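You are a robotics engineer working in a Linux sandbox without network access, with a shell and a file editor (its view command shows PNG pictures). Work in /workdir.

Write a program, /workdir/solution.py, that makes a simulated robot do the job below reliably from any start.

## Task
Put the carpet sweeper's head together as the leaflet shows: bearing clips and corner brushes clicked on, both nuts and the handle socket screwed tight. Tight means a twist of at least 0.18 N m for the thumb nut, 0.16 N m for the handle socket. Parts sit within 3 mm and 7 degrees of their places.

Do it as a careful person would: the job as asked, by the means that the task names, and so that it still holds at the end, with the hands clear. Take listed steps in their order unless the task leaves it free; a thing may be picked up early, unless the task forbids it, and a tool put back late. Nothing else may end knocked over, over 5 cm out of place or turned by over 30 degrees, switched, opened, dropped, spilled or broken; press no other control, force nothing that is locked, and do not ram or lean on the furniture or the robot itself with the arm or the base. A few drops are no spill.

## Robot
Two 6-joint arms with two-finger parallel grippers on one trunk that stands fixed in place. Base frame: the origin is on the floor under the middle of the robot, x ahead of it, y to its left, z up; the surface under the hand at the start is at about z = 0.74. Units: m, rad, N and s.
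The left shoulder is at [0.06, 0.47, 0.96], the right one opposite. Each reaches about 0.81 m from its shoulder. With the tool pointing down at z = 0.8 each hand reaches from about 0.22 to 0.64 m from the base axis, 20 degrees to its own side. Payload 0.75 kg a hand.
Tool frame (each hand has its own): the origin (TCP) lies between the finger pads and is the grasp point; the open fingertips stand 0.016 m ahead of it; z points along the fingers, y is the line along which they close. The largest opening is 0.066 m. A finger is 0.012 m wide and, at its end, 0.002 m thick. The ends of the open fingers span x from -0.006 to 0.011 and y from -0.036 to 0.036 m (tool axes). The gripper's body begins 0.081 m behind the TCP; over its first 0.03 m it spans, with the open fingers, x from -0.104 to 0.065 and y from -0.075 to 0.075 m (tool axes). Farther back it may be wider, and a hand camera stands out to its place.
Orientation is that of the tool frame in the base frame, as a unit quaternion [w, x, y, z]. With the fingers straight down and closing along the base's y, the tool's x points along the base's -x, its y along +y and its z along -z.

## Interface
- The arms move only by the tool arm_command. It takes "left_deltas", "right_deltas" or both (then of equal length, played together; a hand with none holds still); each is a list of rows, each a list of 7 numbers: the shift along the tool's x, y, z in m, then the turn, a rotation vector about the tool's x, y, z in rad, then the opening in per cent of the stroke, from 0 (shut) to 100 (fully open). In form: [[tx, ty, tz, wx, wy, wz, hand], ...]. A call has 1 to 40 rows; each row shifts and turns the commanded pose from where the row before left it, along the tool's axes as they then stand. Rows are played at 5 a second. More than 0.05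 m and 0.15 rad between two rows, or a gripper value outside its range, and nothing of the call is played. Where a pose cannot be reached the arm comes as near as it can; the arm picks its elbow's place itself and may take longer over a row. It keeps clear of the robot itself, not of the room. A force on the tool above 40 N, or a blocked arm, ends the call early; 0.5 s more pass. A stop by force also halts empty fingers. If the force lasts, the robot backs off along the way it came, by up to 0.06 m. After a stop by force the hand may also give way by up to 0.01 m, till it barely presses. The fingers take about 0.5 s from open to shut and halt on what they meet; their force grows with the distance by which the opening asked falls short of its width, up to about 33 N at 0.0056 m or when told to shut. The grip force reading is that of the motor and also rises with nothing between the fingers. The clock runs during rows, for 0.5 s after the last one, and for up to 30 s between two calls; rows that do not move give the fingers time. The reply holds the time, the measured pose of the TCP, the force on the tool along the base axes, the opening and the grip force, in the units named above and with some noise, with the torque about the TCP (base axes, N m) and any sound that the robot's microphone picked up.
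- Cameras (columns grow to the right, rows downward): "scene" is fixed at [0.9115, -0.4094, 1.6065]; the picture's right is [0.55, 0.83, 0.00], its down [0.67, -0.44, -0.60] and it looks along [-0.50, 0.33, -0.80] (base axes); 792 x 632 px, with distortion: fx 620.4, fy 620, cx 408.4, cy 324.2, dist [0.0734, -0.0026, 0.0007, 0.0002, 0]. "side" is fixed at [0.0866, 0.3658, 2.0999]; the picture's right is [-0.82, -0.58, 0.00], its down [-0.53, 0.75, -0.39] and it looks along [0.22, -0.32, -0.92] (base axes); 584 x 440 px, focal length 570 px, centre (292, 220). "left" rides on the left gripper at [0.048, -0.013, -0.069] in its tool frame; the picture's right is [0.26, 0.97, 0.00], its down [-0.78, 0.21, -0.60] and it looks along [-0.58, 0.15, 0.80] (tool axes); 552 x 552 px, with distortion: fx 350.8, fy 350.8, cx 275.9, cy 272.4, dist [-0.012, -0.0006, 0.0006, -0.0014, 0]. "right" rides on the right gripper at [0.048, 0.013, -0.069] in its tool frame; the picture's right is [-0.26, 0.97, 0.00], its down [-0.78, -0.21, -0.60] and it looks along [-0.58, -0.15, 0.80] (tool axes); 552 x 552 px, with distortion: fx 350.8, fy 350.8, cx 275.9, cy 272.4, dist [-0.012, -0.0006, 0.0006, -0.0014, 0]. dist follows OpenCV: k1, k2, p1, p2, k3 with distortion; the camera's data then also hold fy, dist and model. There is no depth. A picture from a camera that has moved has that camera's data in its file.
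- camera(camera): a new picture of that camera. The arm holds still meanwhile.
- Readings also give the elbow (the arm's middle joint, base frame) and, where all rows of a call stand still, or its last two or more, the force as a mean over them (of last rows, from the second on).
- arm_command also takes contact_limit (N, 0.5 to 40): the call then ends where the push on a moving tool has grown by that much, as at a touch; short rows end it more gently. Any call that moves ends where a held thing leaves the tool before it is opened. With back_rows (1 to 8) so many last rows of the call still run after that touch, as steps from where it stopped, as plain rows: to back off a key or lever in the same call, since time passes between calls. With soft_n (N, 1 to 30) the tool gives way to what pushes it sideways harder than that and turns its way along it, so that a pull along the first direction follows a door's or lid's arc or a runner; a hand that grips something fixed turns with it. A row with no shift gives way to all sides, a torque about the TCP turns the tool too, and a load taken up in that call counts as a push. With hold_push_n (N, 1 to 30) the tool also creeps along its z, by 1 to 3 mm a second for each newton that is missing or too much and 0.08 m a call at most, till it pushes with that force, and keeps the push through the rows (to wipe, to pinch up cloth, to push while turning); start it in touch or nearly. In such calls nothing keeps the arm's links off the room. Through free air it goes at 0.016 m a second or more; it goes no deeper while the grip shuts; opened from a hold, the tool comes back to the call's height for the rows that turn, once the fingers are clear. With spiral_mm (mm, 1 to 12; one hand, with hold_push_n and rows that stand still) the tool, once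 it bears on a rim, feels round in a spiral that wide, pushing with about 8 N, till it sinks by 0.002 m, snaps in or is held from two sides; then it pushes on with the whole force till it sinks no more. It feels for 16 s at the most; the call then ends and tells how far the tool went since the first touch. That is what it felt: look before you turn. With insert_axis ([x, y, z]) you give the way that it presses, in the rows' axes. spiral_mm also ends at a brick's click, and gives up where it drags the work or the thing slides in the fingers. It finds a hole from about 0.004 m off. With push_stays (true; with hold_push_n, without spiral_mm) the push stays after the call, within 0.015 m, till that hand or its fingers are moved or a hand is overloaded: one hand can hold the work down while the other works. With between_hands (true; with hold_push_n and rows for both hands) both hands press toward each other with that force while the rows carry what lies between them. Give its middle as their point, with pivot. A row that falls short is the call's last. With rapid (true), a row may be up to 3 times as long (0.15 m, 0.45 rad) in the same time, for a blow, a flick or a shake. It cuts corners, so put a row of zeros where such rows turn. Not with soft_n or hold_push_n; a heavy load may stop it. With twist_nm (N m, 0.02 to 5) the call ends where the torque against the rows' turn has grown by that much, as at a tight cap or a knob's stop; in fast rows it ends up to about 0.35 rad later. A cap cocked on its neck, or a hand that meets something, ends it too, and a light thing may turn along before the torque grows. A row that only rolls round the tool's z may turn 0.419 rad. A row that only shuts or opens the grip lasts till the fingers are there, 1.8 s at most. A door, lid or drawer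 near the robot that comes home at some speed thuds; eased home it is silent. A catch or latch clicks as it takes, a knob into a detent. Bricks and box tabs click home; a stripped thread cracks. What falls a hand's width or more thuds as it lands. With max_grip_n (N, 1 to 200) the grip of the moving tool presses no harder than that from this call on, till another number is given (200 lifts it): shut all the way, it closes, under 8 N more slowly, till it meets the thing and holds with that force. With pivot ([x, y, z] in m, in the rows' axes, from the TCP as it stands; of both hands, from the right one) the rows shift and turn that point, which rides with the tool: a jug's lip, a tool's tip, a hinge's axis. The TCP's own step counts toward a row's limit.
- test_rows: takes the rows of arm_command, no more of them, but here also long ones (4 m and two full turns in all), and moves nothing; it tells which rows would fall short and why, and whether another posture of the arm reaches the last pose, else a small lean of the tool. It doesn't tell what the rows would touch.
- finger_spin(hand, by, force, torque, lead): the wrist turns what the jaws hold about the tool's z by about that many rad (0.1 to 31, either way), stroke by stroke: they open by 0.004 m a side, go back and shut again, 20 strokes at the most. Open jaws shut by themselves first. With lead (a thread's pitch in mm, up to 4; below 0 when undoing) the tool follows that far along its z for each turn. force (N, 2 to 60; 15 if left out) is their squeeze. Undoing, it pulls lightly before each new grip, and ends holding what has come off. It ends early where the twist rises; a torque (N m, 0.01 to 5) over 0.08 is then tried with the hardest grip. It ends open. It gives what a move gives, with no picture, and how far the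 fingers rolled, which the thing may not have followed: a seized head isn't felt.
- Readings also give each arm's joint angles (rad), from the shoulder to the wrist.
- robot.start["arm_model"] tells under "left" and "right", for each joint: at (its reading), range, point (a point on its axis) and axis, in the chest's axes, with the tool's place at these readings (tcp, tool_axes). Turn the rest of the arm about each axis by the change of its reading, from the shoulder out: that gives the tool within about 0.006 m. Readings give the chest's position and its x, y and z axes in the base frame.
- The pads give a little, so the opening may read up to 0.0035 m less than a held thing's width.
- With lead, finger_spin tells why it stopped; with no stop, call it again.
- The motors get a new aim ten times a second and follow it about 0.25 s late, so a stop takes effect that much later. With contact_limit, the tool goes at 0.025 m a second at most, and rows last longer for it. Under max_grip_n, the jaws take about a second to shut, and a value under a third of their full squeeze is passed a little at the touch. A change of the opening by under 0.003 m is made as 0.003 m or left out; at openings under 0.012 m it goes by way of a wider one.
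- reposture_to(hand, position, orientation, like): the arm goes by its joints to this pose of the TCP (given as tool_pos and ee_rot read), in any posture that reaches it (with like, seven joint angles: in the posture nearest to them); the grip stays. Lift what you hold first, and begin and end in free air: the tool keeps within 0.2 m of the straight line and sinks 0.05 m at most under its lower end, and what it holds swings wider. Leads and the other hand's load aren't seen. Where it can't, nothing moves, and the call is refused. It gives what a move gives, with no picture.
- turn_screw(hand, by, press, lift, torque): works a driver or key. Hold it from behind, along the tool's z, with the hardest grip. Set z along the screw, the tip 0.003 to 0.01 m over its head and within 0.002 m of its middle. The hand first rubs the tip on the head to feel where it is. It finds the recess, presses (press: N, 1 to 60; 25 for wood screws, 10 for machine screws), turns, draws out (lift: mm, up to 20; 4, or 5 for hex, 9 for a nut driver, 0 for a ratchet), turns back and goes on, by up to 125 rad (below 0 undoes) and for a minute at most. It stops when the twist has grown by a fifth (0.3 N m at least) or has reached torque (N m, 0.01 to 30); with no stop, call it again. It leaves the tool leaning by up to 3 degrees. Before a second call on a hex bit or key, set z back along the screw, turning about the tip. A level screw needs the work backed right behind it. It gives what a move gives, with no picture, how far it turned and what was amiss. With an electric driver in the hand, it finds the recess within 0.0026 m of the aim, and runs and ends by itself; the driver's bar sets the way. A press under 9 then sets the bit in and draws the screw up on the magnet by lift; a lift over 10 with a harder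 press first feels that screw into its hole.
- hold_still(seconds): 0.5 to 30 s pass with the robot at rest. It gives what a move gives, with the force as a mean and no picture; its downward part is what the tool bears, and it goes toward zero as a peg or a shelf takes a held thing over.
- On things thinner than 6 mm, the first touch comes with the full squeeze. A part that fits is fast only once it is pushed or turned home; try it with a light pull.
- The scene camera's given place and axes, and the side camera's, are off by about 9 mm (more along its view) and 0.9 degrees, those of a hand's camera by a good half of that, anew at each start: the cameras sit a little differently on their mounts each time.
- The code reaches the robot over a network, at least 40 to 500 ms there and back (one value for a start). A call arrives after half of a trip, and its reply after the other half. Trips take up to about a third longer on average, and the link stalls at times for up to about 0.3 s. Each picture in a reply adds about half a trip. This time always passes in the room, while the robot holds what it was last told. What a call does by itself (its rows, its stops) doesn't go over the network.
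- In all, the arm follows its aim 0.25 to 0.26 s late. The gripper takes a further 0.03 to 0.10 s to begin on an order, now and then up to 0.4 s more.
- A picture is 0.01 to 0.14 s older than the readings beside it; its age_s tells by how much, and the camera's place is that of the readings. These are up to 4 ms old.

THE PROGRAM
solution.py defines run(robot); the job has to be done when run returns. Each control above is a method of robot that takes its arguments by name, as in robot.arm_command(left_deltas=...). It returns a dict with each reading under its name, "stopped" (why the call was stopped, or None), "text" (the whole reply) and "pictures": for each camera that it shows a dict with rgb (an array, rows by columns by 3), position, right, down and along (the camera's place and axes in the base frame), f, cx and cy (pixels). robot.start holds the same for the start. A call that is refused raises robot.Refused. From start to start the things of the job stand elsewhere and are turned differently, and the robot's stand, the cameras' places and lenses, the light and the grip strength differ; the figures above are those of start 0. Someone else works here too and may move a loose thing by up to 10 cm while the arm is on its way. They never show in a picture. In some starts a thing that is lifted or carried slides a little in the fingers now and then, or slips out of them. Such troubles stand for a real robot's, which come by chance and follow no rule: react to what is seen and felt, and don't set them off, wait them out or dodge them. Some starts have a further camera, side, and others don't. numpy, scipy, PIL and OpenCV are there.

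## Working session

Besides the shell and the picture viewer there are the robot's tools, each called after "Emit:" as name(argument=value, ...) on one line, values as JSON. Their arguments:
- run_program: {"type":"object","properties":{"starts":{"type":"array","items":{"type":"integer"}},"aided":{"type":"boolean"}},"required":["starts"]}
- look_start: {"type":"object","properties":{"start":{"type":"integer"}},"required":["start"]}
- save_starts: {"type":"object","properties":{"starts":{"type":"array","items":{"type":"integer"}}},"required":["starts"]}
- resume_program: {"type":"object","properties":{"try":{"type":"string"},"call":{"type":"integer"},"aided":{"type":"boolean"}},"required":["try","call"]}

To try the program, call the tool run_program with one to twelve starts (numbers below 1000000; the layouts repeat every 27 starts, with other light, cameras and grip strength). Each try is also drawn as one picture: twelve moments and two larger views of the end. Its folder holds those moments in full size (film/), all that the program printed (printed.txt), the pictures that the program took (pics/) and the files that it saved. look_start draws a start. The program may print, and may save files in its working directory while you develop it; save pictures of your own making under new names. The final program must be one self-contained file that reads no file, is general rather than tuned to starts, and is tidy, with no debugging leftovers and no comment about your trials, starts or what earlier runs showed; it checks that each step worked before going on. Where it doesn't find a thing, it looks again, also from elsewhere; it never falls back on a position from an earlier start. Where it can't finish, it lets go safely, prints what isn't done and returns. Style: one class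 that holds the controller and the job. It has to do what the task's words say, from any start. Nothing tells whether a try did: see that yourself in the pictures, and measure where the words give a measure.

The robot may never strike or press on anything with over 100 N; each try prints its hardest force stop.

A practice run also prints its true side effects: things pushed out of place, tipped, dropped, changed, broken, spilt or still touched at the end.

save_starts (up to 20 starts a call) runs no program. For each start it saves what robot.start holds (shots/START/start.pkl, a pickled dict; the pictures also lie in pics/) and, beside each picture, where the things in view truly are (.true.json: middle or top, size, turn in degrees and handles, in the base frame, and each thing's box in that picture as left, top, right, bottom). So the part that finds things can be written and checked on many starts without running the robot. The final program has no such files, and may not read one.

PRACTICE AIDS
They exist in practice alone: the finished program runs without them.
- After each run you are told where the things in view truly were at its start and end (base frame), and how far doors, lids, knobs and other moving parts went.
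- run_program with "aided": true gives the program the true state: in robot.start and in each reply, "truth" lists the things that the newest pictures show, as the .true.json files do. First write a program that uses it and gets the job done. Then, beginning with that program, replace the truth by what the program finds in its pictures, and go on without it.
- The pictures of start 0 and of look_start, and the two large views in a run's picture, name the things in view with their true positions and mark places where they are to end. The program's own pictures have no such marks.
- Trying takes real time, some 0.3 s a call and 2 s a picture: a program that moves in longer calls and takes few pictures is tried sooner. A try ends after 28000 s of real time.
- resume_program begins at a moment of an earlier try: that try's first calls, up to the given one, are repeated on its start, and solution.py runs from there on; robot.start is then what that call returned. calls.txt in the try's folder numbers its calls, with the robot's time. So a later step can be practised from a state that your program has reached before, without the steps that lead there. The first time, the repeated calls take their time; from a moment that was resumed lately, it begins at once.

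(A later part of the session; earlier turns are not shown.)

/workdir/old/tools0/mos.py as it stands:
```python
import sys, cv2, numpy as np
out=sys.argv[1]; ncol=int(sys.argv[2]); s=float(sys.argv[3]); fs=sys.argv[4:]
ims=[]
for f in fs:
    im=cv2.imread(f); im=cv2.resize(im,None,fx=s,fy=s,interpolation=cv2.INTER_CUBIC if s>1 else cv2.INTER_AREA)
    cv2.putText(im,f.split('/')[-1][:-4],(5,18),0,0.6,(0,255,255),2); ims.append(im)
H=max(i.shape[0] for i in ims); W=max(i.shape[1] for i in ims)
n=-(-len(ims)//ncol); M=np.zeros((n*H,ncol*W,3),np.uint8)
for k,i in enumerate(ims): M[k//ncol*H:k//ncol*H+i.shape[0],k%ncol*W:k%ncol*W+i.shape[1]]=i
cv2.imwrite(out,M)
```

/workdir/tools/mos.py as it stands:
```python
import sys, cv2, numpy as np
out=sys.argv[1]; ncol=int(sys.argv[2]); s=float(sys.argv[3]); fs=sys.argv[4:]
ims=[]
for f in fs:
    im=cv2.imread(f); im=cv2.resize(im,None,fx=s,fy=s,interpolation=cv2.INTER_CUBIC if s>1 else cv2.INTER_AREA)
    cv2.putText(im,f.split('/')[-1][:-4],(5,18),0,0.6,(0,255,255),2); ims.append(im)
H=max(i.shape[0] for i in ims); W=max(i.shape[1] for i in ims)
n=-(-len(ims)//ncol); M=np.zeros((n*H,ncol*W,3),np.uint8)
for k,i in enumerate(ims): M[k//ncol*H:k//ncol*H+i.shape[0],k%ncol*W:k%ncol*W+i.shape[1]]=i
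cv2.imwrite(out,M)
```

View /workdir/v/a.png

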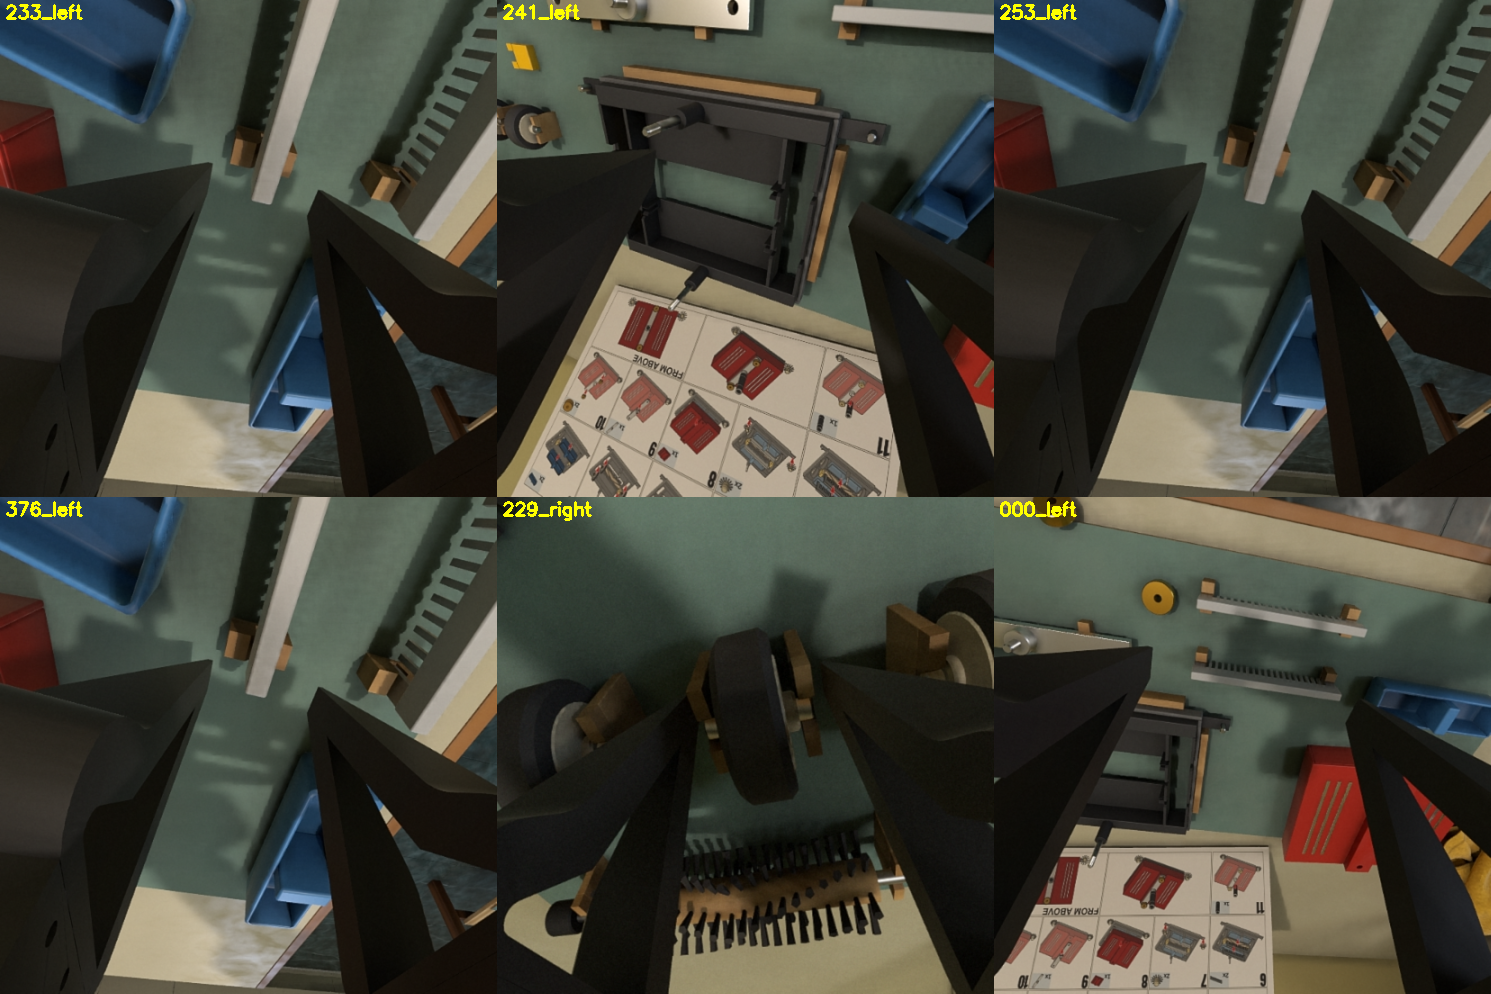

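```bash
cd /workdir; cat src/plan.py src/vision.py
```

```text
from motion import *


class Plan(Motion):
    def free_places(self, part):
        """Poses in which the part can be put down, and their costs: the more room around it, the better."""
        kind, others = KINDS[part.kind], [body for body in (self.board, self.frame, *self.standing_parts()) if body is not part]
        if not kind.stands:
            free = [T for T in kind.cradles if not any(Body('', T, shape=part.shape).overlaps(other) for other in others[2:])]
            return np.array(free).reshape(-1, 4, 4), np.zeros(len(free))
        others += [Body('brush', T, shape=SHAPES['brush']) for T in KINDS['brush'].seats]
        cell, size, eye = 0.004, (120, 250), np.array([0, 0, 10.0])
        corner = self.board.shape.middle[:2] - np.multiply(size, cell / 2)
        grid = (np.indices(size).transpose(1, 2, 0) + 0.5) * cell + corner
        rays = np.insert(grid.reshape(-1, 2), 2, -eye[2], axis=1)
        depth = np.min([body.shape.cast(apply(inv(body.T), eye), rays @ body.T[:3, :3], -0.001)[0]
                        for body in (*others, self.room, self.platform)], axis=0)
        inside = np.min([0.18, 0.44] - np.abs(grid - self.board.shape.middle[:2]), axis=-1)
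        free = ((1 - depth.reshape(size)) * eye[2] < 0.003) & (inside > 0.015 - 0.3 * part.shape.radius)
        room = (cv2.distanceTransform(free.astype(np.uint8), cv2.DIST_L2, 5) - 0.5) * cell
        spots, shape = grid[::2, ::2][(np.minimum(room, inside - 0.013) > 0.012)[::2, ::2]], part.shape
        ticks = [np.linspace(a, b, int((b - a) / 0.012) + 2) for a, b in zip(shape.low, shape.high)]
        body = np.stack(np.meshgrid(*ticks), -1).reshape(-1, 3)
        places, gaps = [], []
        for rest, period in kind.rests[:kind.stands]:
            yaws = range(0, max(period, 1), 15)
            count = min(600, 600000 // (len(yaws) * len(kind.turns) * len(kind.grips)))
            for yaw in yaws:
                T = shape.resting(rz(math.radians(yaw)) @ rest, np.zeros(3))
                cells = ((np.unique(apply(T, body)[:, :2].round(4), axis=0) + spots[:, None] - corner) // cell).astype(int)
                left = room[cells[..., 0].clip(0, size[0] - 1), cells[..., 1].clip(0, size[1] - 1)].min(1)
                for i in self.rng.permutation(np.flatnonzero(left > 0.006))[:count]:
                    places.append(pose([*spots[i], 0]) @ T)
                    gaps.append(left[i])
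        return np.array(places).reshape(-1, 4, 4), 0.6 * np.maximum(1 - np.array(gaps) / 0.035, 0)

    def loose(self):
        """The parts that lie about and could as well lie elsewhere."""
        return [part for part in self.standing_parts() if not part.done and not part.threaded]

    def obstructed(self, part, seat):
        """Whether a loose part lies where this one has to come down onto its seat."""
        ways = [Body('', raised(self.frame.T @ seat, height), shape=part.shape) for height in (0, 0.012, 0.024)]
        return any(body.apart(other, 0.007) < 0.007 for other in self.loose() if other is not part for body in ways)

    def strain(self, hand, T, base):
        """A cost for each tool pose, while the base stands at this pose: upright, near and level is best."""
        cost = 1.5 * (1 + T[..., 2, 2]) + 2 * np.abs(T[..., 2, 1])
        T = inv(base) @ T
        palm = T[..., :3, 3] - 0.1 * T[..., :3, 2]
        off_robot = (T[..., 0, 3] > 0.222) & ((palm[..., 0] > 0.255) | (palm[..., 2] > 0.93))
        good = (cost < 1.2) & (np.abs(T[..., 2, 1]) < 0.3) & off_robot
        good[good] = reaches(hand, T[good], 0.012)
        return np.where(good, cost + 12 * np.maximum(stretch(hand, T) - 0.555, 0) + 40 * np.maximum(0.26 - T[..., 0, 3], 0), np.inf)

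    def cramped(self, points, base, margin=0.0):
        """Whether points of the board are close to the robot or to the wall, while the base stands at this pose."""
        points = apply(inv(base), points)
        return (points[..., 0] < 0.265 + margin) | (apply(inv(self.room.T) @ self.base.T, points)[..., 1] < margin - 0.585)

    def table(self, part, places, base):
        """The cost of each grip of each hand on the part at each of the places, in each of its equal turns."""
        kind = KINDS[part.kind]
        held = kind.turns[:, None] @ kind.grips
        tips = np.array([[x, 0, z, 1] for x, z in ((0.0086, 0.016), (-0.0014, 0.015), (0.068, -0.062), (-0.09, -0.085))]).T
        costs = np.empty((len(places), len(HANDS), *held.shape[:2]), np.float32)
        for first in range(0, len(places), 100):
            T = places[first:first + 100, None, None] @ held
            floor = (places[first:first + 100, 2, :3] @ part.shape.corners.T).min(1) + places[first:first + 100, 2, 3]
            clear = (T[..., 2, :] @ tips - [0, 0, 0.012, 0.012]).min(-1) > floor[:, None, None] + 0.0007
            for i, hand in enumerate(HANDS):
                costs[first:first + 100, i] = np.where(clear, self.strain(hand, T, base) + kind.costs / 2, np.inf)
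        return costs

    def gape(self, hand, T, width, obstacles, most=0.008):
        """How far the fingers may open at T around a thing so wide; None if the hand has no room there."""
        if self.clearance(hand, T, None, obstacles, 0.008) >= 0.008:
            for margin in (most, 0.005, 0.003):
                opening = min(width + 2 * min(margin, most), OPEN)
                if all(self.clearance(hand, raised(T, h), opening, obstacles, 0.002) > margin / 16 for h in (0, 0.012)):
                    return opening

    def plan(self, part, seat, later=None, shunned=()):
        """The first move of the cheapest way to bring a part to its seat, by putting it down and taking it anew.

        None if there is no way. With later, a pose of the base, the move ends on the mat, far from the shunned poses,
        and the rest is reckoned from there.
        """
        kind, obstacles = KINDS[part.kind], [body for body in self.fixed() if body is not part]
        if later is None and self.obstructed(part, seat):
            return None
        places, fees = self.free_places(part)
        if part.kind in ('nut', 'socket'):
            shunned = [*shunned, KINDS['brush'].seats[0]]
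        for T in shunned:
            fees += 12 * np.exp(-np.linalg.norm(places[:, :2, 3] - T[:2, 3], axis=1) / (part.shape.radius + 0.02))
        fees += 3 * self.cramped(places[:, :3, 3], self.base.T if later is None else later, 0.01)
        places, fees = np.vstack([[part.T, self.frame.T @ seat], places]), np.concatenate([[np.inf, 0], fees + 1])
        costs = self.table(part, places, self.base.T)
        onward = costs if later is None else self.table(part, places, later)
        leaning = -(places[1] @ kind.turns[:, None] @ kind.grips)[..., 2, 2] < math.cos(kind.lean + 0.05)
        costs[1][:, leaning] = onward[1][:, leaning] = np.inf
        least, least_onward, checked = costs.min(2), onward.min(2), set()

        def step(table, values, here):
            """For each hand and grip the best place to go to, and the cost from each of the places here on."""
            total = table + (values + fees)[:, None, None]
            return total.argmin(0), (table[here] + total.min(0)).reshape(len(table[here]), -1)

        def feasible(place, side, grip):
            turn = costs[place, side, :, grip].argmin()
            if (place, side, turn, grip) not in checked:
                if not self.gape(HANDS[side], places[place] @ kind.turns[turn] @ kind.grips[grip], kind.widths[grip], obstacles):
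                    costs[place, side, turn, grip] = np.inf
                    least[place, side, grip] = costs[place, side, :, grip].min()
                    if later is None:
                        least_onward[place, side, grip] = least[place, side, grip]
                    return False
                checked.add((place, side, turn, grip))
            return True

        for _ in range(600):
            values, stages = np.where(np.arange(len(places)) == 1, 0, np.inf), []
            for _ in range(3):
                stages.append(step(least_onward, values, slice(None)))
                values = np.minimum(values, stages[-1][1].min(1))
            if later is not None:
                values = np.where(np.arange(len(places)) == 1, np.inf, np.minimum(values, 20))
            moves, place = [], 0
            for goals, totals in [step(least, values, slice(1))] + stages[::-1] * (later is None):
                if place != 1 and np.isfinite(totals[place].min()):
                    side, grip = divmod(totals[place].argmin(), len(kind.grips))
                    moves.append((place, side, grip, goals[side, grip]))
                    place = goals[side, grip]
            if not moves:
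                return None
            if all(feasible(end, side, grip) for start, side, grip, goal in moves for end in (start, goal)):
                start, side, grip, goal = moves[0]
                first, second = (kind.turns[costs[end, side, :, grip].argmin()] for end in (start, goal))
                return Move(HANDS[side], first @ kind.grips[grip], kind.widths[grip], places[goal] @ second @ inv(first),
                            seat @ second @ inv(first) if goal == 1 else None)
import numpy as np
import cv2
from shapes import *

# For each colour: the logarithms of red over green, of blue over green and of the brightness; then their spreads.
PALETTE = np.array([
    [-0.13, -0.15, 4.55, 0.025, 0.025, 0.30], [0.09, -0.25, 4.95, 0.025, 0.06, 0.30],
    [0.04, -0.08, 3.85, 0.04, 0.06, 0.45], [0.26, -0.47, 4.30, 0.05, 0.11, 0.40],
    [0.28, -1.30, 4.75, 0.05, 0.40, 0.33], [-0.42, 0.26, 4.20, 0.18, 0.11, 0.35],
    [1.00, -0.27, 4.35, 0.27, 0.09, 0.36], [0.04, -0.18, 4.75, 0.05, 0.11, 0.46],
    [0.08, -0.22, 4.90, 0.035, 0.09, 0.45], [0.28, -1.05, 4.60, 0.07, 0.28, 0.50],
    [0.02, -0.09, 4.55, 0.03, 0.05, 0.35], [0.10, -0.25, 4.40, 0.25, 0.35, 0.60],
    [0.04, -0.12, 3.75, 0.05, 0.07, 0.40], [0.10, -0.60, 5.35, 0.09, 0.20, 0.15]], np.float32)


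def sample(image, uv):
    flat = uv.reshape(-1, uv.shape[-2], 2).astype(np.float32)
    found = cv2.remap(image, flat, None, cv2.INTER_LINEAR, borderMode=cv2.BORDER_REPLICATE)
    return found.reshape(uv.shape[:-1] + image.shape[2:])


def likeness(hue, colour):
    """Log likelihood of picture values under a colour."""
    centre, width = PALETTE[colour, :3], PALETTE[colour, 3:]
    return -3 * np.log1p((((hue - centre) / width) ** 2).sum(-1) / 3) - np.log(width).sum(-1)


def first_tint(hue):
    """The colour cast under which a picture shows both the mat and the table best."""
    casts = np.mgrid[-0.2:0.21:0.02, -0.2:0.21:0.02, :1].reshape(3, -1).T
    pixels = hue[::12, ::12].reshape(-1, 3) - casts[:, None]
    shares = [np.exp(likeness(pixels, colour)).mean(1) for colour in (MAT, TABLE)]
    return casts[np.argmax(shares[0] * np.sqrt(shares[1] + 0.02 * shares[0]))]


class View:
    """A picture, and the body of the camera that took it. The mat tells its tint, near the one known so far."""

    def __init__(self, picture, lens, tint=None):
        self.lens, self.placed = lens, False
        self.f = np.array([picture['f'], picture.get('fy', picture['f'])])
        self.c = np.array([picture['cx'], picture['cy']])
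        self.dist = np.array(picture.get('dist', [0] * 5), float)
        self.rgb = np.asarray(picture['rgb'])
        self.size = np.array(self.rgb.shape[1::-1])
        self.tone = cv2.GaussianBlur(self.rgb.astype(np.float32), (0, 0), 0.7) + 8
        red, green, blue = cv2.split(self.tone)
        self.hue = np.log(cv2.merge([red / green, blue / green, (red + green + blue) / 3]))
        off, self.tint = self.hue[::6, ::6].reshape(-1, 3) - PALETTE[MAT, :3], first_tint(self.hue) if tint is None else tint
        for _ in range(4):
            w = np.exp(-0.5 * (((off - self.tint) / [0.04, 0.04, 0.3]) ** 2).sum(1))
            self.tint = (w @ off + 30 * self.tint) / (w.sum() + 30)
        self.hue -= self.tint.astype(np.float32)

    @property
    def T(self):
        return self.lens.T

    def pixels(self, X):
        """Pixels of points given in the camera's axes."""
        p = X[..., :2] / np.maximum(X[..., 2:], 1e-3)
        x, y = p[..., 0], p[..., 1]
        r2 = np.minimum(x * x + y * y, 4)
        k1, k2, p1, p2 = self.dist[:4]
        bend = np.stack([2 * p1 * x * y + p2 * (r2 + 2 * x * x), p1 * (r2 + 2 * y * y) + 2 * p2 * x * y], -1)
        return (p * (1 + k1 * r2 + k2 * r2 * r2)[..., None] + bend * (r2 < 4)[..., None]) * self.f + self.c

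    def project(self, P):
        return self.pixels(apply(inv(self.T), P))

    def rays(self, uv):
        """Directions through pixels, in the board's axes."""
        X = np.ones((len(uv), 3))
        X[:, :2] = (uv - self.c) / self.f
        for _ in range(2):
            X[:, :2] += (uv - self.pixels(X)) / self.f
        return X @ self.T[:3, :3].T

    def grid(self, step):
        return np.mgrid[step // 2:self.size[1]:step, step // 2:self.size[0]:step][::-1].reshape(2, -1).T.astype(float)

    def shows(self, uv):
        return np.all((uv > 3) & (uv < self.size - 4), axis=-1)

    def cast(self, bodies, rays, shrink=0.0):
        """Depth and colour of what each ray meets first."""
        return first_hits([(body.T, body.shape) for body in bodies], self.T[:3, 3], rays, shrink)

    def seams(self, T):
        """How clearly the two fine seams of the socket show where they would if it lay at T."""
        eye = apply(inv(T), self.T[:3, 3])
        turn, z = np.meshgrid(math.atan2(eye[1], eye[0]) + np.linspace(-0.7, 0.7, 15),
                              np.add.outer([-24.3, 20.2], np.arange(-10, 11) / 4))
        points = np.stack([12.2 * np.cos(turn), 12.2 * np.sin(turn), z], -1) / 1000
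        grey = sample(self.hue[..., 2], self.project(apply(T, points))).mean(1).reshape(2, -1)
        return np.clip((np.minimum(grey[:, :-8], grey[:, 8:]) - grey[:, 4:-4]).max(1), 0, 0.1).sum()

    def fit(self, body, others, doubt):
        """Lays a body's edges on the picture's: the step there, the doubt left and the share of edges found."""
        edges = Edges(self, body.shape, body.T, others)
        if edges.count < 12:
            return np.zeros(6), doubt, None
        swing = np.sqrt(np.percentile(((edges.slope @ doubt) * edges.slope).sum(1), 85))
        reach, firm, step = int(np.clip(2.5 * swing + 2, 3, 26)), np.linalg.inv(doubt), np.zeros(6)
        starts = np.random.default_rng(0).multivariate_normal(step, doubt, 2 * reach - 5) * (np.arange(2 * reach - 5) > 0)[:, None]
        for reach in (reach, 3):
            if step.any():
                edges = Edges(self, body.shape, body.T @ step_of(step), others)
                if edges.count < 12:
                    return np.zeros(6), doubt, None
            edges.search(reach)
            change, left, support = edges.settle(starts, step, firm, max(reach / 5, 1.2))
            step, starts = gap(body.T, body.T @ step_of(step) @ step_of(change)), np.zeros((1, 6))
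        return step, left, support


class Edges:
    """The edge points of a shape that a view should show, and the picture's edges near each."""

    def __init__(self, view, shape, T, others, most=450):
        M = inv(view.T) @ T
        k = shape.outline(inv(M)[:3, 3])
        X = apply(M, shape.point[k])
        uv = view.pixels(X)
        along = (view.pixels(X + 0.1 * shape.tangent[k] @ M[:3, :3].T) - uv) * 10
        share = np.minimum(np.linalg.norm(along, axis=1) / 2.5, 1) * (X[:, 2] > 0.015) * view.shows(uv)
        i = np.flatnonzero(np.arange(len(k)) * 0.618034 % 1 < share * min(1, 2 * most / (share.sum() + 1)))
        scene = [Body('', T, shape=shape), *others]
        i = i[view.cast(scene, X[i] @ view.T[:3, :3].T, 1.5e-4)[0] > 1 - 6e-4 / X[i, 2]]
        self.view, self.scene, self.count = view, scene, len(i)
        X = self.X = X[i]
        self.uv, self.along = uv[i], unit(along[i])
        self.normal = self.along[:, ::-1] * [1, -1]
        g = self.normal * view.f / X[:, 2:]
        g = np.column_stack([g, -(g * X[:, :2]).sum(1) / X[:, 2]]) @ M[:3, :3]
        self.slope = np.hstack([g, np.cross(shape.point[k[i]], g)])

    def search(self, reach):
        """Finds the best edges of the picture within so many pixels of each point."""
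        steps = np.arange(-reach - 2, reach + 3)
        line = self.uv[:, None] + steps[:, None] * self.normal[:, None]
        tones = [sample(self.view.tone, line + s * self.along[:, None]) for s in (-1.5, 0, 1.5)]
        tone = sum(tones) / 3
        rise = np.linalg.norm(tone[:, 2:] - tone[:, :-2], axis=2)
        before, here, after = rise[:, :-2], rise[:, 1:-1], rise[:, 2:]
        cross = np.linalg.norm(tones[2] - tones[0], axis=2)[:, 2:-2]
        strength = np.maximum((here - 0.7 * cross) / (tone[:, 2:-2].mean(2) + 14) - 0.03, 0)
        strength *= (here >= before) * (here > after) * self.view.shows(line[:, 2:-2]) / (strength + 0.15)
        strength *= self._sense(sample(self.view.hue, line))
        offset = steps[2:-2] + 0.5 * (after - before) / np.maximum(2 * here - before - after, 1e-6)
        best = np.argsort(-strength, axis=1)[:, :2 + reach // 3]
        self.strength = np.take_along_axis(strength, best, 1)
        self.offset = np.clip(np.take_along_axis(offset, best, 1), -reach - 1, reach + 1)

    def sides(self):
        """The colours that should lie behind and ahead of each point."""
        rays = self.view.rays(np.vstack([self.uv + s * self.normal for s in (-1.5, 1.5)]))
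        return self.view.cast(self.scene, rays)[1].reshape(2, -1)

    def _sense(self, hue):
        """How well the change of colour along each line suits the two sides of the edge. Only the mat's own rim is green."""
        a, b = self.sides()
        change = PALETTE[b, :3] - PALETTE[a, :3]
        weight = change / (PALETTE[a, 3:] ** 2 + PALETTE[b, 3:] ** 2)
        full = (weight * change).sum(1)[:, None]
        share = ((hue[:, 4:] - hue[:, :-4]) * weight[:, None]).sum(2) / (full + 1e-6)
        sense = np.where((full > 5) & (np.maximum(a, b) < ANY)[:, None], np.clip(0.2 + 2 * share, 0.05, 1), 1)
        rim = (np.minimum(a, b) == MAT) & np.isin(np.maximum(a, b), (TABLE, WOOD))
        redness = np.where((a == MAT)[:, None], hue[:, :-4, 0], hue[:, 4:, 0])
        return np.where(rim[:, None], sense * np.clip(1 - redness / 0.06, 0.05, 1), sense)

    def settle(self, starts, behind, firm, blur):
        """Slides the shape from each start to the nearest edges, and gives the best outcome."""
        for sigma in np.geomspace(blur, 0.9, 7):
            miss = (starts @ self.slope.T)[..., None] - self.offset
            w = self.strength * np.exp(-0.5 * (miss / sigma) ** 2)
            total = w.sum(2)
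            scale = 1 / (total + 0.12) / (4 * sigma ** 2)
            H = firm + (self.slope.T * (total * scale)[:, None]) @ self.slope
            pull = ((w * miss).sum(2) * scale) @ self.slope + (starts + behind) @ firm
            starts = starts - np.linalg.solve(H, pull[..., None])[..., 0]
        best = np.argmax(np.log(total + 0.12).sum(1) / 4 - (((starts + behind) @ firm) * (starts + behind)).sum(1) / 2)
        self.found = total[best] / (total[best] + 0.12)
        return starts[best], np.linalg.inv(H[best]), self.found.mean()
```

```bash
cd /workdir; P=runs/050_start321/pics; python tools/mos.py v/a.png 4 0.7 $P/659_right.png $P/661_right.png $P/663_right.png $P/665_right.png $P/667_right.png $P/669_right.png $P/671_right.png $P/673_right.png $P/678_right.png $P/680_right.png $P/682_right.png $P/689_right.png; cat src/models.py
```

```text
from shapes import *


def mirrored(solids, *axes):
    """The solids together with their mirror images along each of the axes."""
    for k in axes:
        solids = solids + [(corners * np.where(np.arange(3) == k, -1, 1), *rest) for corners, *rest in solids]
    return solids


def frame_solids():
    inner, outer = (70, 73.1), (97, 100)

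    def wall(x0, x1, y, bevel):
        side = (x0, 24), (x1, 24), (x0, 32.8), (x1, 32.8), (x0 + 2.1, 34.9), (x1 - bevel, 34.9)
        return solid([(x, v, z) for x, z in side for v in y], DARK)

    quarter = [wall(35.4, 72, inner, 0), wall(35.4, 72, outer, 0), wall(3.4, 28.6, inner, 2.1),
               box((22.1, 24.1), (64, 70), (11.5, 34.9), DARK), box((29, 31), (64, 70), (11.5, 34.9), DARK)]
    end = [box((72.1, 88), (-100, 100), (10, 34.9), DARK), box((22.5, 72.1), (-70, 70), (10, 11.6), DARK),
           box((88, 91.8), (-103.8, 103.8), (12, 23.9), DARK),
           cylinder(2, (34.9, 60.8), 6.9, DARK, (80, 0)), cylinder(2, (60.8, 95.8), 2.9, STEEL, (80, 0))]
    side = [box((-72.1, 72.1), inner, (10, 24), DARK), box((-72.1, 72.1), outer, (10, 24), DARK),
            wall(-28.6, 28.6, outer, 2.1), box((-88, 88), (100, 103.8), (12, 23.9), DARK),
            box((-86.9, -73.1), (100, 134), (10, 14.8), DARK), cylinder(2, (14.8, 26), 2.8, STEEL, (-80, 127))]
    return mirrored(quarter, 0, 1) + mirrored(end, 0) + mirrored(side, 1)


def board_solids():
    solids = [box((-240, 120), (-440, 440), (-0.4, 0), MAT), box((-240, 120), (-440, 440), (-8, -0.4), WOOD)]
    solids += mirrored([box((93, 101), (-84, 84), (0, 15.8), WOOD)], 0)
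    solids += mirrored([box((-65, 65), (105, 113), (0, 15.8), WOOD)], 1)
    for s in BOTH:
        solids += [box((-44, -16), (y + s * 11.5, y + s * 15.5), (0, 28), WOOD) for y in (-220, -278, -336, -394)]
        solids += [box((46, 74), (-310 + s * 69.5, -310 + s * 73.5), (0, 28), WOOD),
                   box((-165, -125), (-60 + s * 45, -60 + s * 55), (0, 9.8), WOOD)]
        solids += [box((x + t * 2, x + t * 12), (160 + s * 58, 160 + s * 68), (0, 18), WOOD)
                   for x in (-145, -205) for t in BOTH]
    return solids


def pan_solids():
    levels = (17, 66.4, -21), (19, 68.5, 9)
    side = solid([(x - t, s * y, z) for x, y, z in levels for t in (0, 2.5) for s in BOTH], BLUE)
    end = solid([(s * x, y - t, z) for x, y, z in levels for t in (0, 2.5) for s in BOTH], BLUE)
    middle = [box((-17, 17), (-66.4, 66.4), (-23, -21), BLUE), box((-15, 15), (-5.8, 5.8), (-21, 23), BLUE)]
    return middle + mirrored([side], 0) + mirrored([end], 1)


def clip_solids():
    leg = solid([(x, y, z) for x in (4.9, 11) for y, z in ((2, -6.7), (4.4, -6.7), (3.8, -14), (4.4, -14))], YELLOW)
    return [box((-11, 11), (-4.4, 4.4), (-6.7, 14), YELLOW)] + mirrored([leg], 0, 1)


def wheel_solids():
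    return [hull(cylinder(1, (-7, 7), 21, DARK), cylinder(1, (-5, 5), 23, DARK)), cylinder(1, (-7.3, 7.3), 16, STEEL),
            cylinder(1, (-11.1, 11.1), 5.3, STEEL), cylinder(1, (-14.5, 14.5), 2.9, STEEL)]


def finger_solids(side):
    tip = [(x, side * y, z) for x, z in ((8.6, 16), (-1.35, 15.1)) for y in (0, 1.5)]
    waist = [(x, side * y, z) for x, z in ((18.2, -34), (-19.6, -34.9)) for y in (5, 23.9)]
    root = [(x, side * y, z) for x, z in ((27, -47), (30, -55), (26, -64), (-30, -58), (-27, -66)) for y in (6, 27)]
    return [solid(tip + waist, DARK), solid(waist + root, DARK, False),
            box((-25, 24), (side * 3, side * 27), (-82, -60), DARK, False)]


SHAPES = {name: Shape(solids) for name, solids in {
    'board': board_solids(),
    'frame': frame_solids(),
    'roller': [cylinder(1, (-62.3, 62.3), 9, ANY, sharp=False), cylinder(1, (-80, 80), 2.9, STEEL),
               cylinder(1, (-61, 61), 19.8, BRISTLE, sharp=False)] + mirrored([cylinder(1, (78.1, 92), 7.7, DARK)], 1),
    'clip': clip_solids(),
    'wheel': wheel_solids(),
    'pan': pan_solids(),
    'brush': [hull(cylinder(2, (-5, 9.3), 9, CREAM), cylinder(2, (-5, 11), 7.8, CREAM)),
              cylinder(2, (-11, -5), 17, BRISTLE, sharp=False)],
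    'hood': [box((-92.3, 92.3), (-104.3, 104.3), (-24.5, 12), RED), box((-92.6, 92.6), (-17, 17), (12, 24.5), RED)]
            + mirrored([cylinder(2, (24, 24.7), 4, ANY, (80, 0))], 0),
    'yoke': [box((-12, 12), (-92, 92), (-17, -9.3), STEEL), cylinder(2, (-9.3, 2.7), 10.9, STEEL),
             cylinder(2, (2.7, 17), 3.1, STEEL)] + mirrored([cylinder(2, (-10, -9.1), 3.8, ANY, (0, 80))], 1),
    'nut': [cylinder(2, (-3, 6.8), 13, BRASS), cylinder(2, (-7, -3), 8, BRASS), cylinder(2, (-7.1, 7), 2.9, ANY)],
    'socket': [cylinder(2, (-40, 40), 12.2, DARK), cylinder(2, (-40.2, 0), 4.3, ANY), cylinder(2, (0, 40.2), 8.7, ANY)],
    'palm': [box((-27, 27), (-75, 75), (-112, -81), DARK, False), box((36, 68), (-28, 28), (-100, -62), DARK, False),
             solid([(x, y, z) for x, z in ((-27, -112), (-90, -85), (-111, -125), (-70, -148), (-27, -135)) for y in (-25, 25)],
                   DARK, False),
             box((-30, 30), (-33, 33), (-225, -112), DARK, False)],
    -1: finger_solids(-1),
    1: finger_solids(1),
}.items()}
SHAPES['comb'] = Shape([box((-3.5, 3.5), (-69, 69), (5, 20), GREY), box((-1.5, 1.5), (-57, 57), (-14, 5), ANY, False),
                        *mirrored([box((-1.5, 1.5), (57, 69), (-20, 5), GREY)], 1)], most=18)
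SHAPES['room'] = Shape([box((-266, 450), (-665, 665), (-40, -8), TABLE, False),
                        box((-280, -266), (-665, 665), (-40, -8), WOOD, False),
                        solid([(x, y, z) for x, z in ((160, -8), (310, 270), (400, -8)) for y in (-250, 250)], ANY, False),
                        box((-40, 260), (515, 665), (-8, 50), ANY, False),
                        box((-900, 450), (-700, -665), (-8, 900), ANY, False)], 0.03)
SHAPES['platform'] = Shape([box((-150, 185), (-650, 650), (765, 835), DARK, False)], 0.03)


def on_mat(P):
    """How far inside the mat's edge points lie, as seen from above."""
    board = SHAPES['board']
    return np.minimum(P - board.low, board.high - P)[..., :2].min(-1)


def grips(width, yaw, leans, depths, points=((0, 0, 0),), middle=3.6, cost=0.0):
    """Ways to hold a part, each as the tool's pose in the part's axes, the width held and a cost.

    The fingers close along the part's y turned by yaw, lean about that line by up to so many degrees
    and reach one of the depths beyond one of the points, which lies at this middle along the tool's x.
    The first depth and point are the best.
    """
    turns = [rz(math.radians(yaw)) @ ry(math.radians(180 + lean)) for lean in range(-min(leans, 165), leans + 1, 15)]
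    return [(pose((point + R @ [-middle, 0, depth - 16]) / 1000, R), width / 1000,
             cost + 0.12 * i + math.dist(point, points[0]) / 200)
            for R in turns for i, depth in enumerate(depths) for point in points]


class Kind:
    """What is known of a kind of part; lengths are given in mm and angles in degrees.

    colour: the one to look for. fold: in how many turns about its z it is the same.
    rests: how it may lie on a flat top, as its tilts about x and y and the turn about the vertical after which
    it looks the same; it may be put down in the first so many (stands) of these ways, if need be to tip over from there.
    seats and cradles: where such parts belong and where they wait. entry: how far above its seat it first meets the rest.
    lean: how far the hand may lean at the seat. rolls: turns about its y after which it is the same, too.
    """

    def __init__(self, colour, fold, rests, stands, seats, entry, lean, holds, cradles=(), rolls=(0,)):
        self.colour, self.stands, self.entry, self.lean = colour, stands, entry / 1000, math.radians(lean)
        self.turns = np.array([pose(R=rz(2 * np.pi * i / fold) @ ry(math.radians(roll))) for roll in rolls for i in range(fold)])
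        self.rests = [(rx(math.radians(x)) @ ry(math.radians(y)), period) for x, y, period in rests]
        self.seats, self.cradles = ([pose(np.array(p[:3]) / 1000, rz(math.radians(sum(p[3:])))) for p in places]
                                    for places in (seats, cradles))
        self.grips, self.widths, self.costs = map(np.array, zip(*holds))


# In the order of the leaflet.
KINDS = {
    'roller': Kind(BRISTLE, 2, [(0, 0, 180)], 0, [(0, 0, 27.5)], 10.5, 30, grips(40, 90, 45, (5,)), [(60, -310, 25)]),
    'clip': Kind(YELLOW, 2, [(90, 0, 360), (0, 0, 180), (180, 0, 180), (0, 90, 360)], 2, [(0, 71.5, 41.6), (0, -71.5, 41.6)],
                 7.5, 45, grips(22, 90, 180, (6, 2.5, -0.5), [(0, 0, 5)]) + grips(8.8, 0, 135, (4,), [(0, 0, 5)], cost=4)),
    'wheel': Kind(DARK, 2, [(0, 0, 180), (68, 0, 360), (35, 0, 360)], 0, [(x, y, 27) for y in (85, -85) for x in (32, -32)],
                  13.5, 30, grips(14.6, 0, 0, (-10.5,)) + grips(46, 90, 90, (4, 1), cost=4),
                  [(-30.5, y, 25) for y in (-220, -278, -336, -394)], range(0, 360, 15)),
    'pan': Kind(BLUE, 2, [(0, 0, 180), (0, 94, 360)], 1, [(51.5, 0, 34.6), (-51.5, 0, 34.6)], 23.5, 30,
                grips(11.6, 0, 60, (6,), [(0, 0, 14)])),
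    'comb': Kind(GREY, 2, [(0, 0, 180), (0, 87, 360)], 0, [(26.5, 0, 37.8), (-26.5, 0, 37.8)], 17.2, 30,
                 grips(7, 90, 30, (4,), [(0, y, 15) for y in (0, 22, -22)]), [(-145, 160, 22.7), (-205, 160, 22.7)]),
    'brush': Kind(CREAM, 24, [(0, 0, 0), (45, 0, 360), (120, 0, 360), (180, 0, 0)], 3, [(-80, 127, 25.8), (-80, -127, 25.8)],
                  11.5, 15, grips(18, 0, 90, (5, 2), [(0, 0, 4)]) + grips(36, 0, 180, (3,), [(0, 0, -8)], cost=4)),
    'hood': Kind(RED, 2, [(0, 0, 180)], 1, [(0, 0, 51.5)], 35, 45, grips(34, 0, 45, (4, 1.5), [(0, 0, 18)])),
    'yoke': Kind(STEEL, 2, [(0, 0, 180), (0, 108, 360)], 1, [(0, 0, 93, 90)], 19.8, 15,
                 grips(24, 90, 30, (3,), [(0, 0, -12.5)]), [(-145, -60, 27)]),
    'nut': Kind(BRASS, 24, [(0, 0, 0), (90, 0, 360), (105, 0, 360), (40, 0, 360), (180, 0, 0)], 3, [(80, 0, 90.7), (-80, 0, 90.7)],
                12.1, 0, grips(26, 0, 180, (3.5,), [(0, 0, 2)], 0)),
    'socket': Kind(DARK, 24, [(90, 0, 360), (0, 0, 0), (180, 0, 0)], 2, [(0, 0, 135.7)], 14.3, 0,
                   grips(24.4, 0, 135, (8,), [(0, 0, z) for z in (15, 28, 0)], 0)),
}


class Part(Body):
    """A part of the sweeper. It is known while its place is, and done once it sits where it belongs."""

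    def __init__(self, kind):
        super().__init__(kind, np.eye(4), shape=SHAPES[kind])
        self.known = self.done = False
        self.support, self.threaded, self.sense, self.clicks = None, None, 0.0, 0
```

View /workdir/v/a.png

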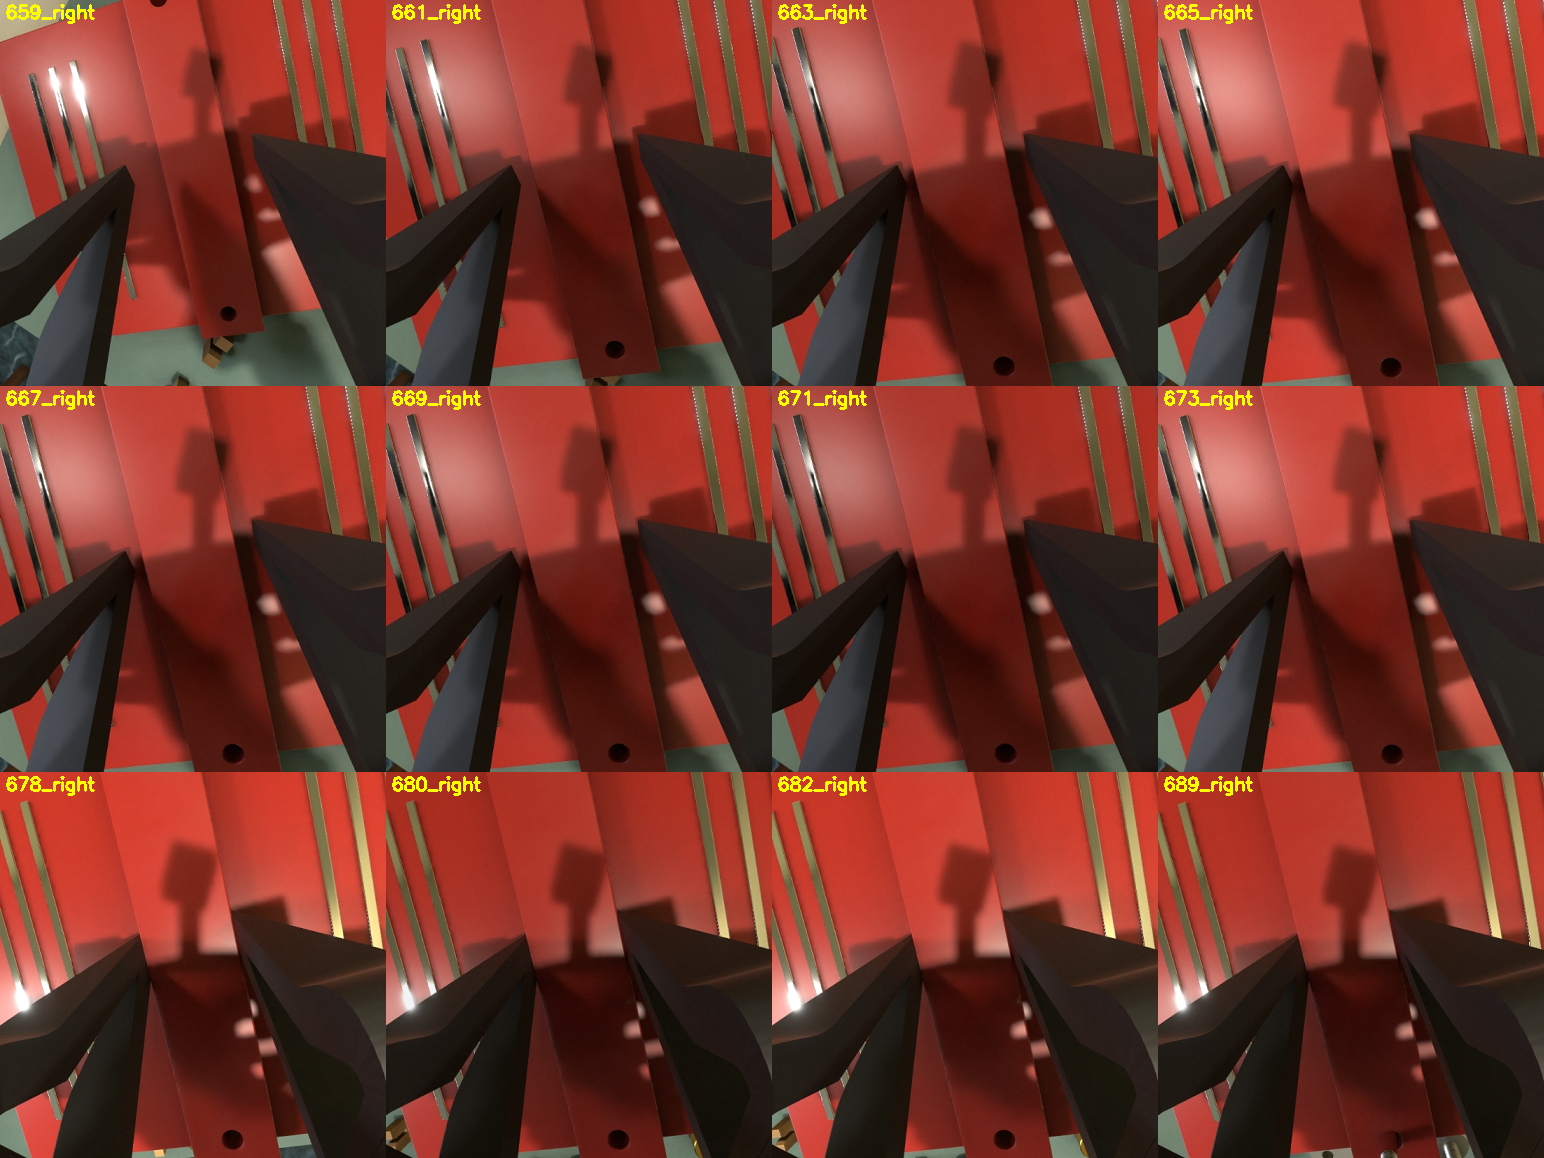

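```bash
cd /workdir; P=runs/050_start321/pics; ls $P/*.png | xargs -n1 basename | tr '\n' ' ' | cut -c3000-; ls $P/*.png | wc -l; ls $P | grep -E '^1[0-9]{3}_.*png' | tr '\n' ' '; python tools/mos.py v/a.png 4 0.7 $P/692_right.png $P/695_right.png $P/697_right.png $P/699_right.png $P/702_left.png $P/704_left.png $P/706_left.png $P/716_right.png $P/719_left.png $P/724_right.png $P/731_left.png $P/747_left.png
```

```text
ght.png 584_right.png 586_right.png 588_right.png 593_right.png 595_right.png 598_right.png 601_right.png 604_right.png 606_right.png 610_left.png 613_left.png 626_right.png 628_left.png 631_left.png 633_left.png 635_left.png 637_left.png 639_left.png 641_left.png 643_left.png 649_left.png 651_left.png 655_left.png 659_right.png 661_right.png 663_right.png 665_right.png 667_right.png 669_right.png 671_right.png 673_right.png 678_right.png 680_right.png 682_right.png 689_right.png 692_right.png 695_right.png 697_right.png 699_right.png 702_left.png 704_left.png 706_left.png 716_right.png 719_left.png 724_right.png 726_right.png 728_right.png 731_left.png 733_left.png 735_left.png 745_right.png 747_left.png 750_right.png 752_right.png 754_right.png 757_left.png 759_left.png 761_left.png 773_right.png 775_left.png 780_right.png 782_right.png 784_right.png 787_left.png 789_left.png 791_left.png 802_right.png 805_left.png 808_right.png 810_right.png 812_right.png 815_left.png 817_left.png 819_left.png 829_right.png 831_left.png 836_right.png 838_right.png 840_right.png 843_left.png 845_left.png 847_left.png 859_right.png 861_left.png 864_right.png 866_right.png 868_right.png 871_left.png 873_left.png 875_left.png 886_right.png 888_left.png 893_right.png 895_right.png 897_right.png 900_left.png 903_left.png 905_left.png 916_right.png 918_left.png 921_right.png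 923_right.png 925_right.png 928_left.png 930_left.png 932_left.png 943_right.png 945_left.png 950_right.png 953_right.png 955_right.png 958_left.png 960_left.png 962_left.png 973_right.png 975_left.png 978_right.png 980_right.png 982_right.png 985_left.png 987_left.png 989_left.png 
338
1000_right.png 1002_left.png 1008_right.png 1010_right.png 1012_right.png 1015_left.png 1017_left.png 1019_left.png 1030_right.png 1032_left.png 1035_right.png 1037_right.png 1039_right.png 1042_left.png 1044_left.png 1046_left.png 1057_right.png 1060_left.png 1065_right.png 1067_right.png 1069_right.png 1072_left.png 1074_left.png 1076_left.png 1087_right.png 1089_left.png 1092_right.png 1094_right.png 1096_right.png 1099_left.png 1101_left.png 1103_left.png 1114_right.png 1116_left.png 
```

View /workdir/v/a.png

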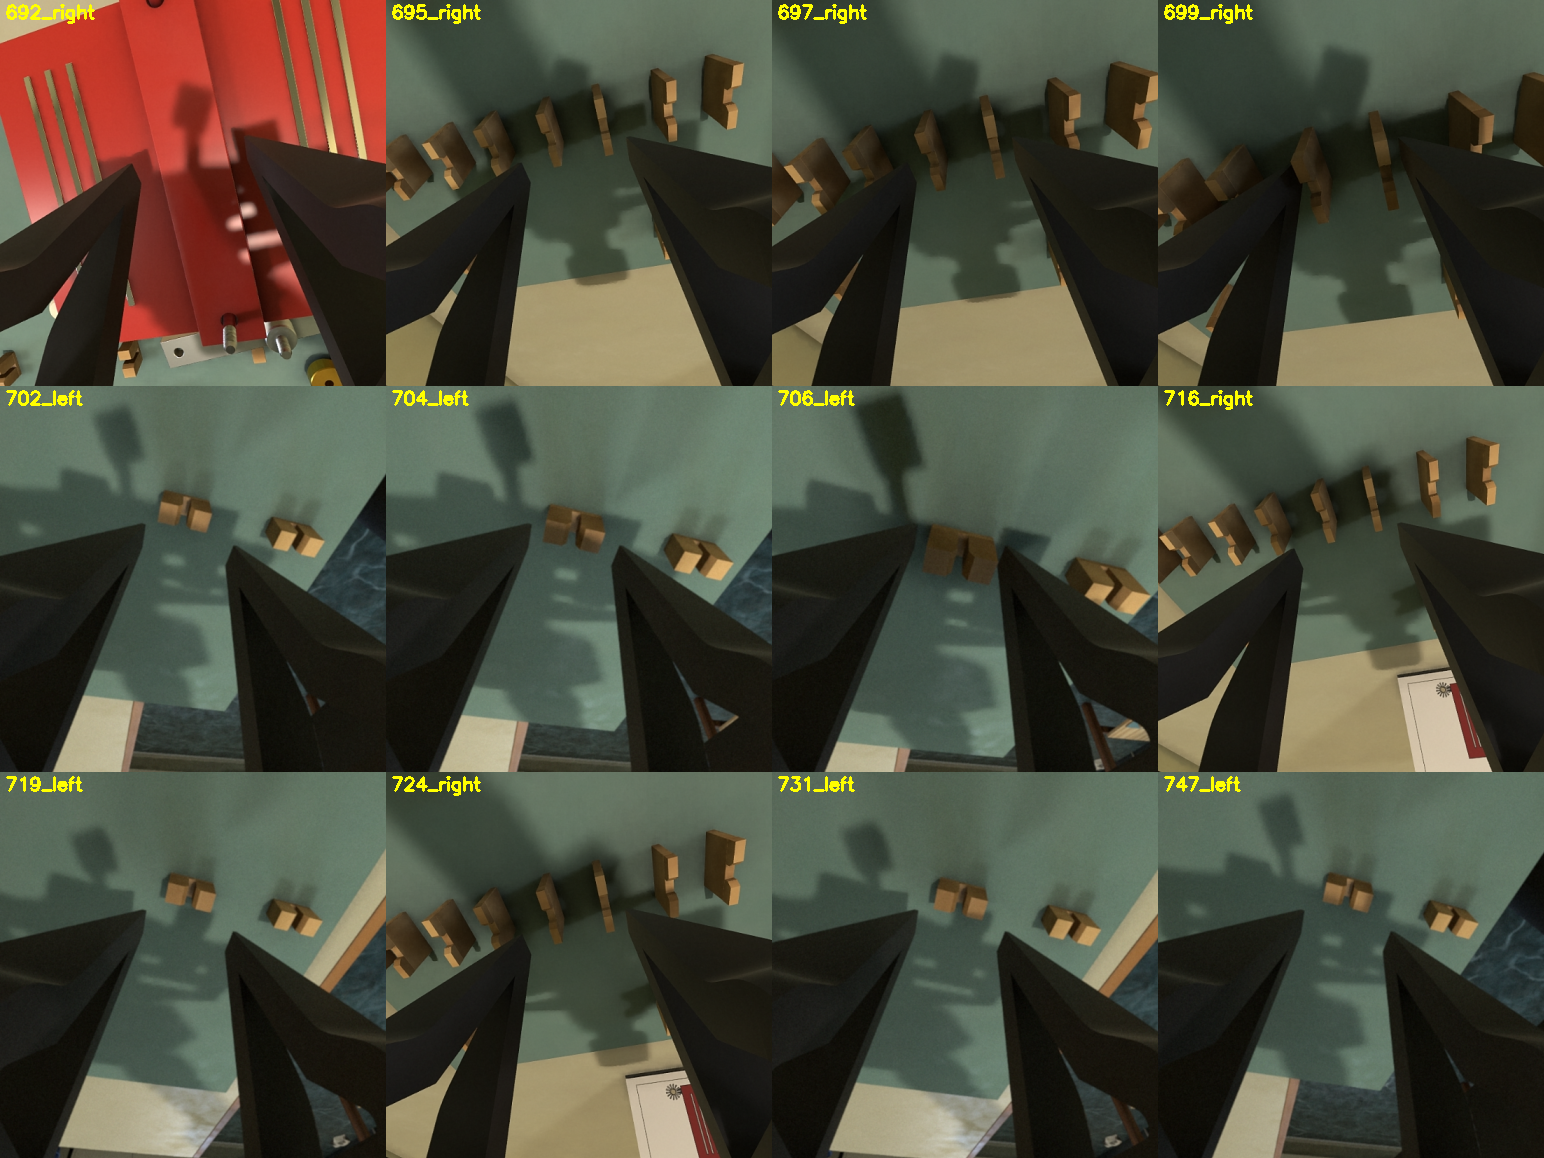

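```bash
cd /workdir; P=runs/050_start321/pics; ls $P/*.png | xargs -n1 basename | grep -E '^[01][0-9]{2}_' | tr '\n' ' '; python tools/mos.py v/a.png 8 0.35 $(ls $P/*.png | grep -E '/(0[0-9][0-9]|1[0-9][0-9])_(left|right)' | head -64)
```

```text
000_left.png 000_right.png 000_scene.png 000_side.png 003_right.png 004_left.png 009_right.png 013_right.png 017_right.png 020_right.png 024_right.png 028_right.png 033_left.png 037_right.png 042_right.png 046_right.png 050_right.png 054_right.png 058_right.png 062_right.png 067_left.png 071_left.png 075_left.png 078_left.png 082_right.png 085_right.png 089_left.png 092_left.png 096_left.png 100_right.png 102_right.png 104_right.png 107_right.png 109_right.png 111_right.png 113_right.png 116_right.png 124_right.png 128_right.png 133_left.png 136_left.png 138_left.png 144_left.png 146_left.png 150_left.png 155_right.png 157_right.png 159_right.png 163_left.png 165_left.png 167_left.png 178_right.png 180_left.png 184_right.png 186_right.png 188_right.png 195_right.png 197_right.png 199_right.png 
```

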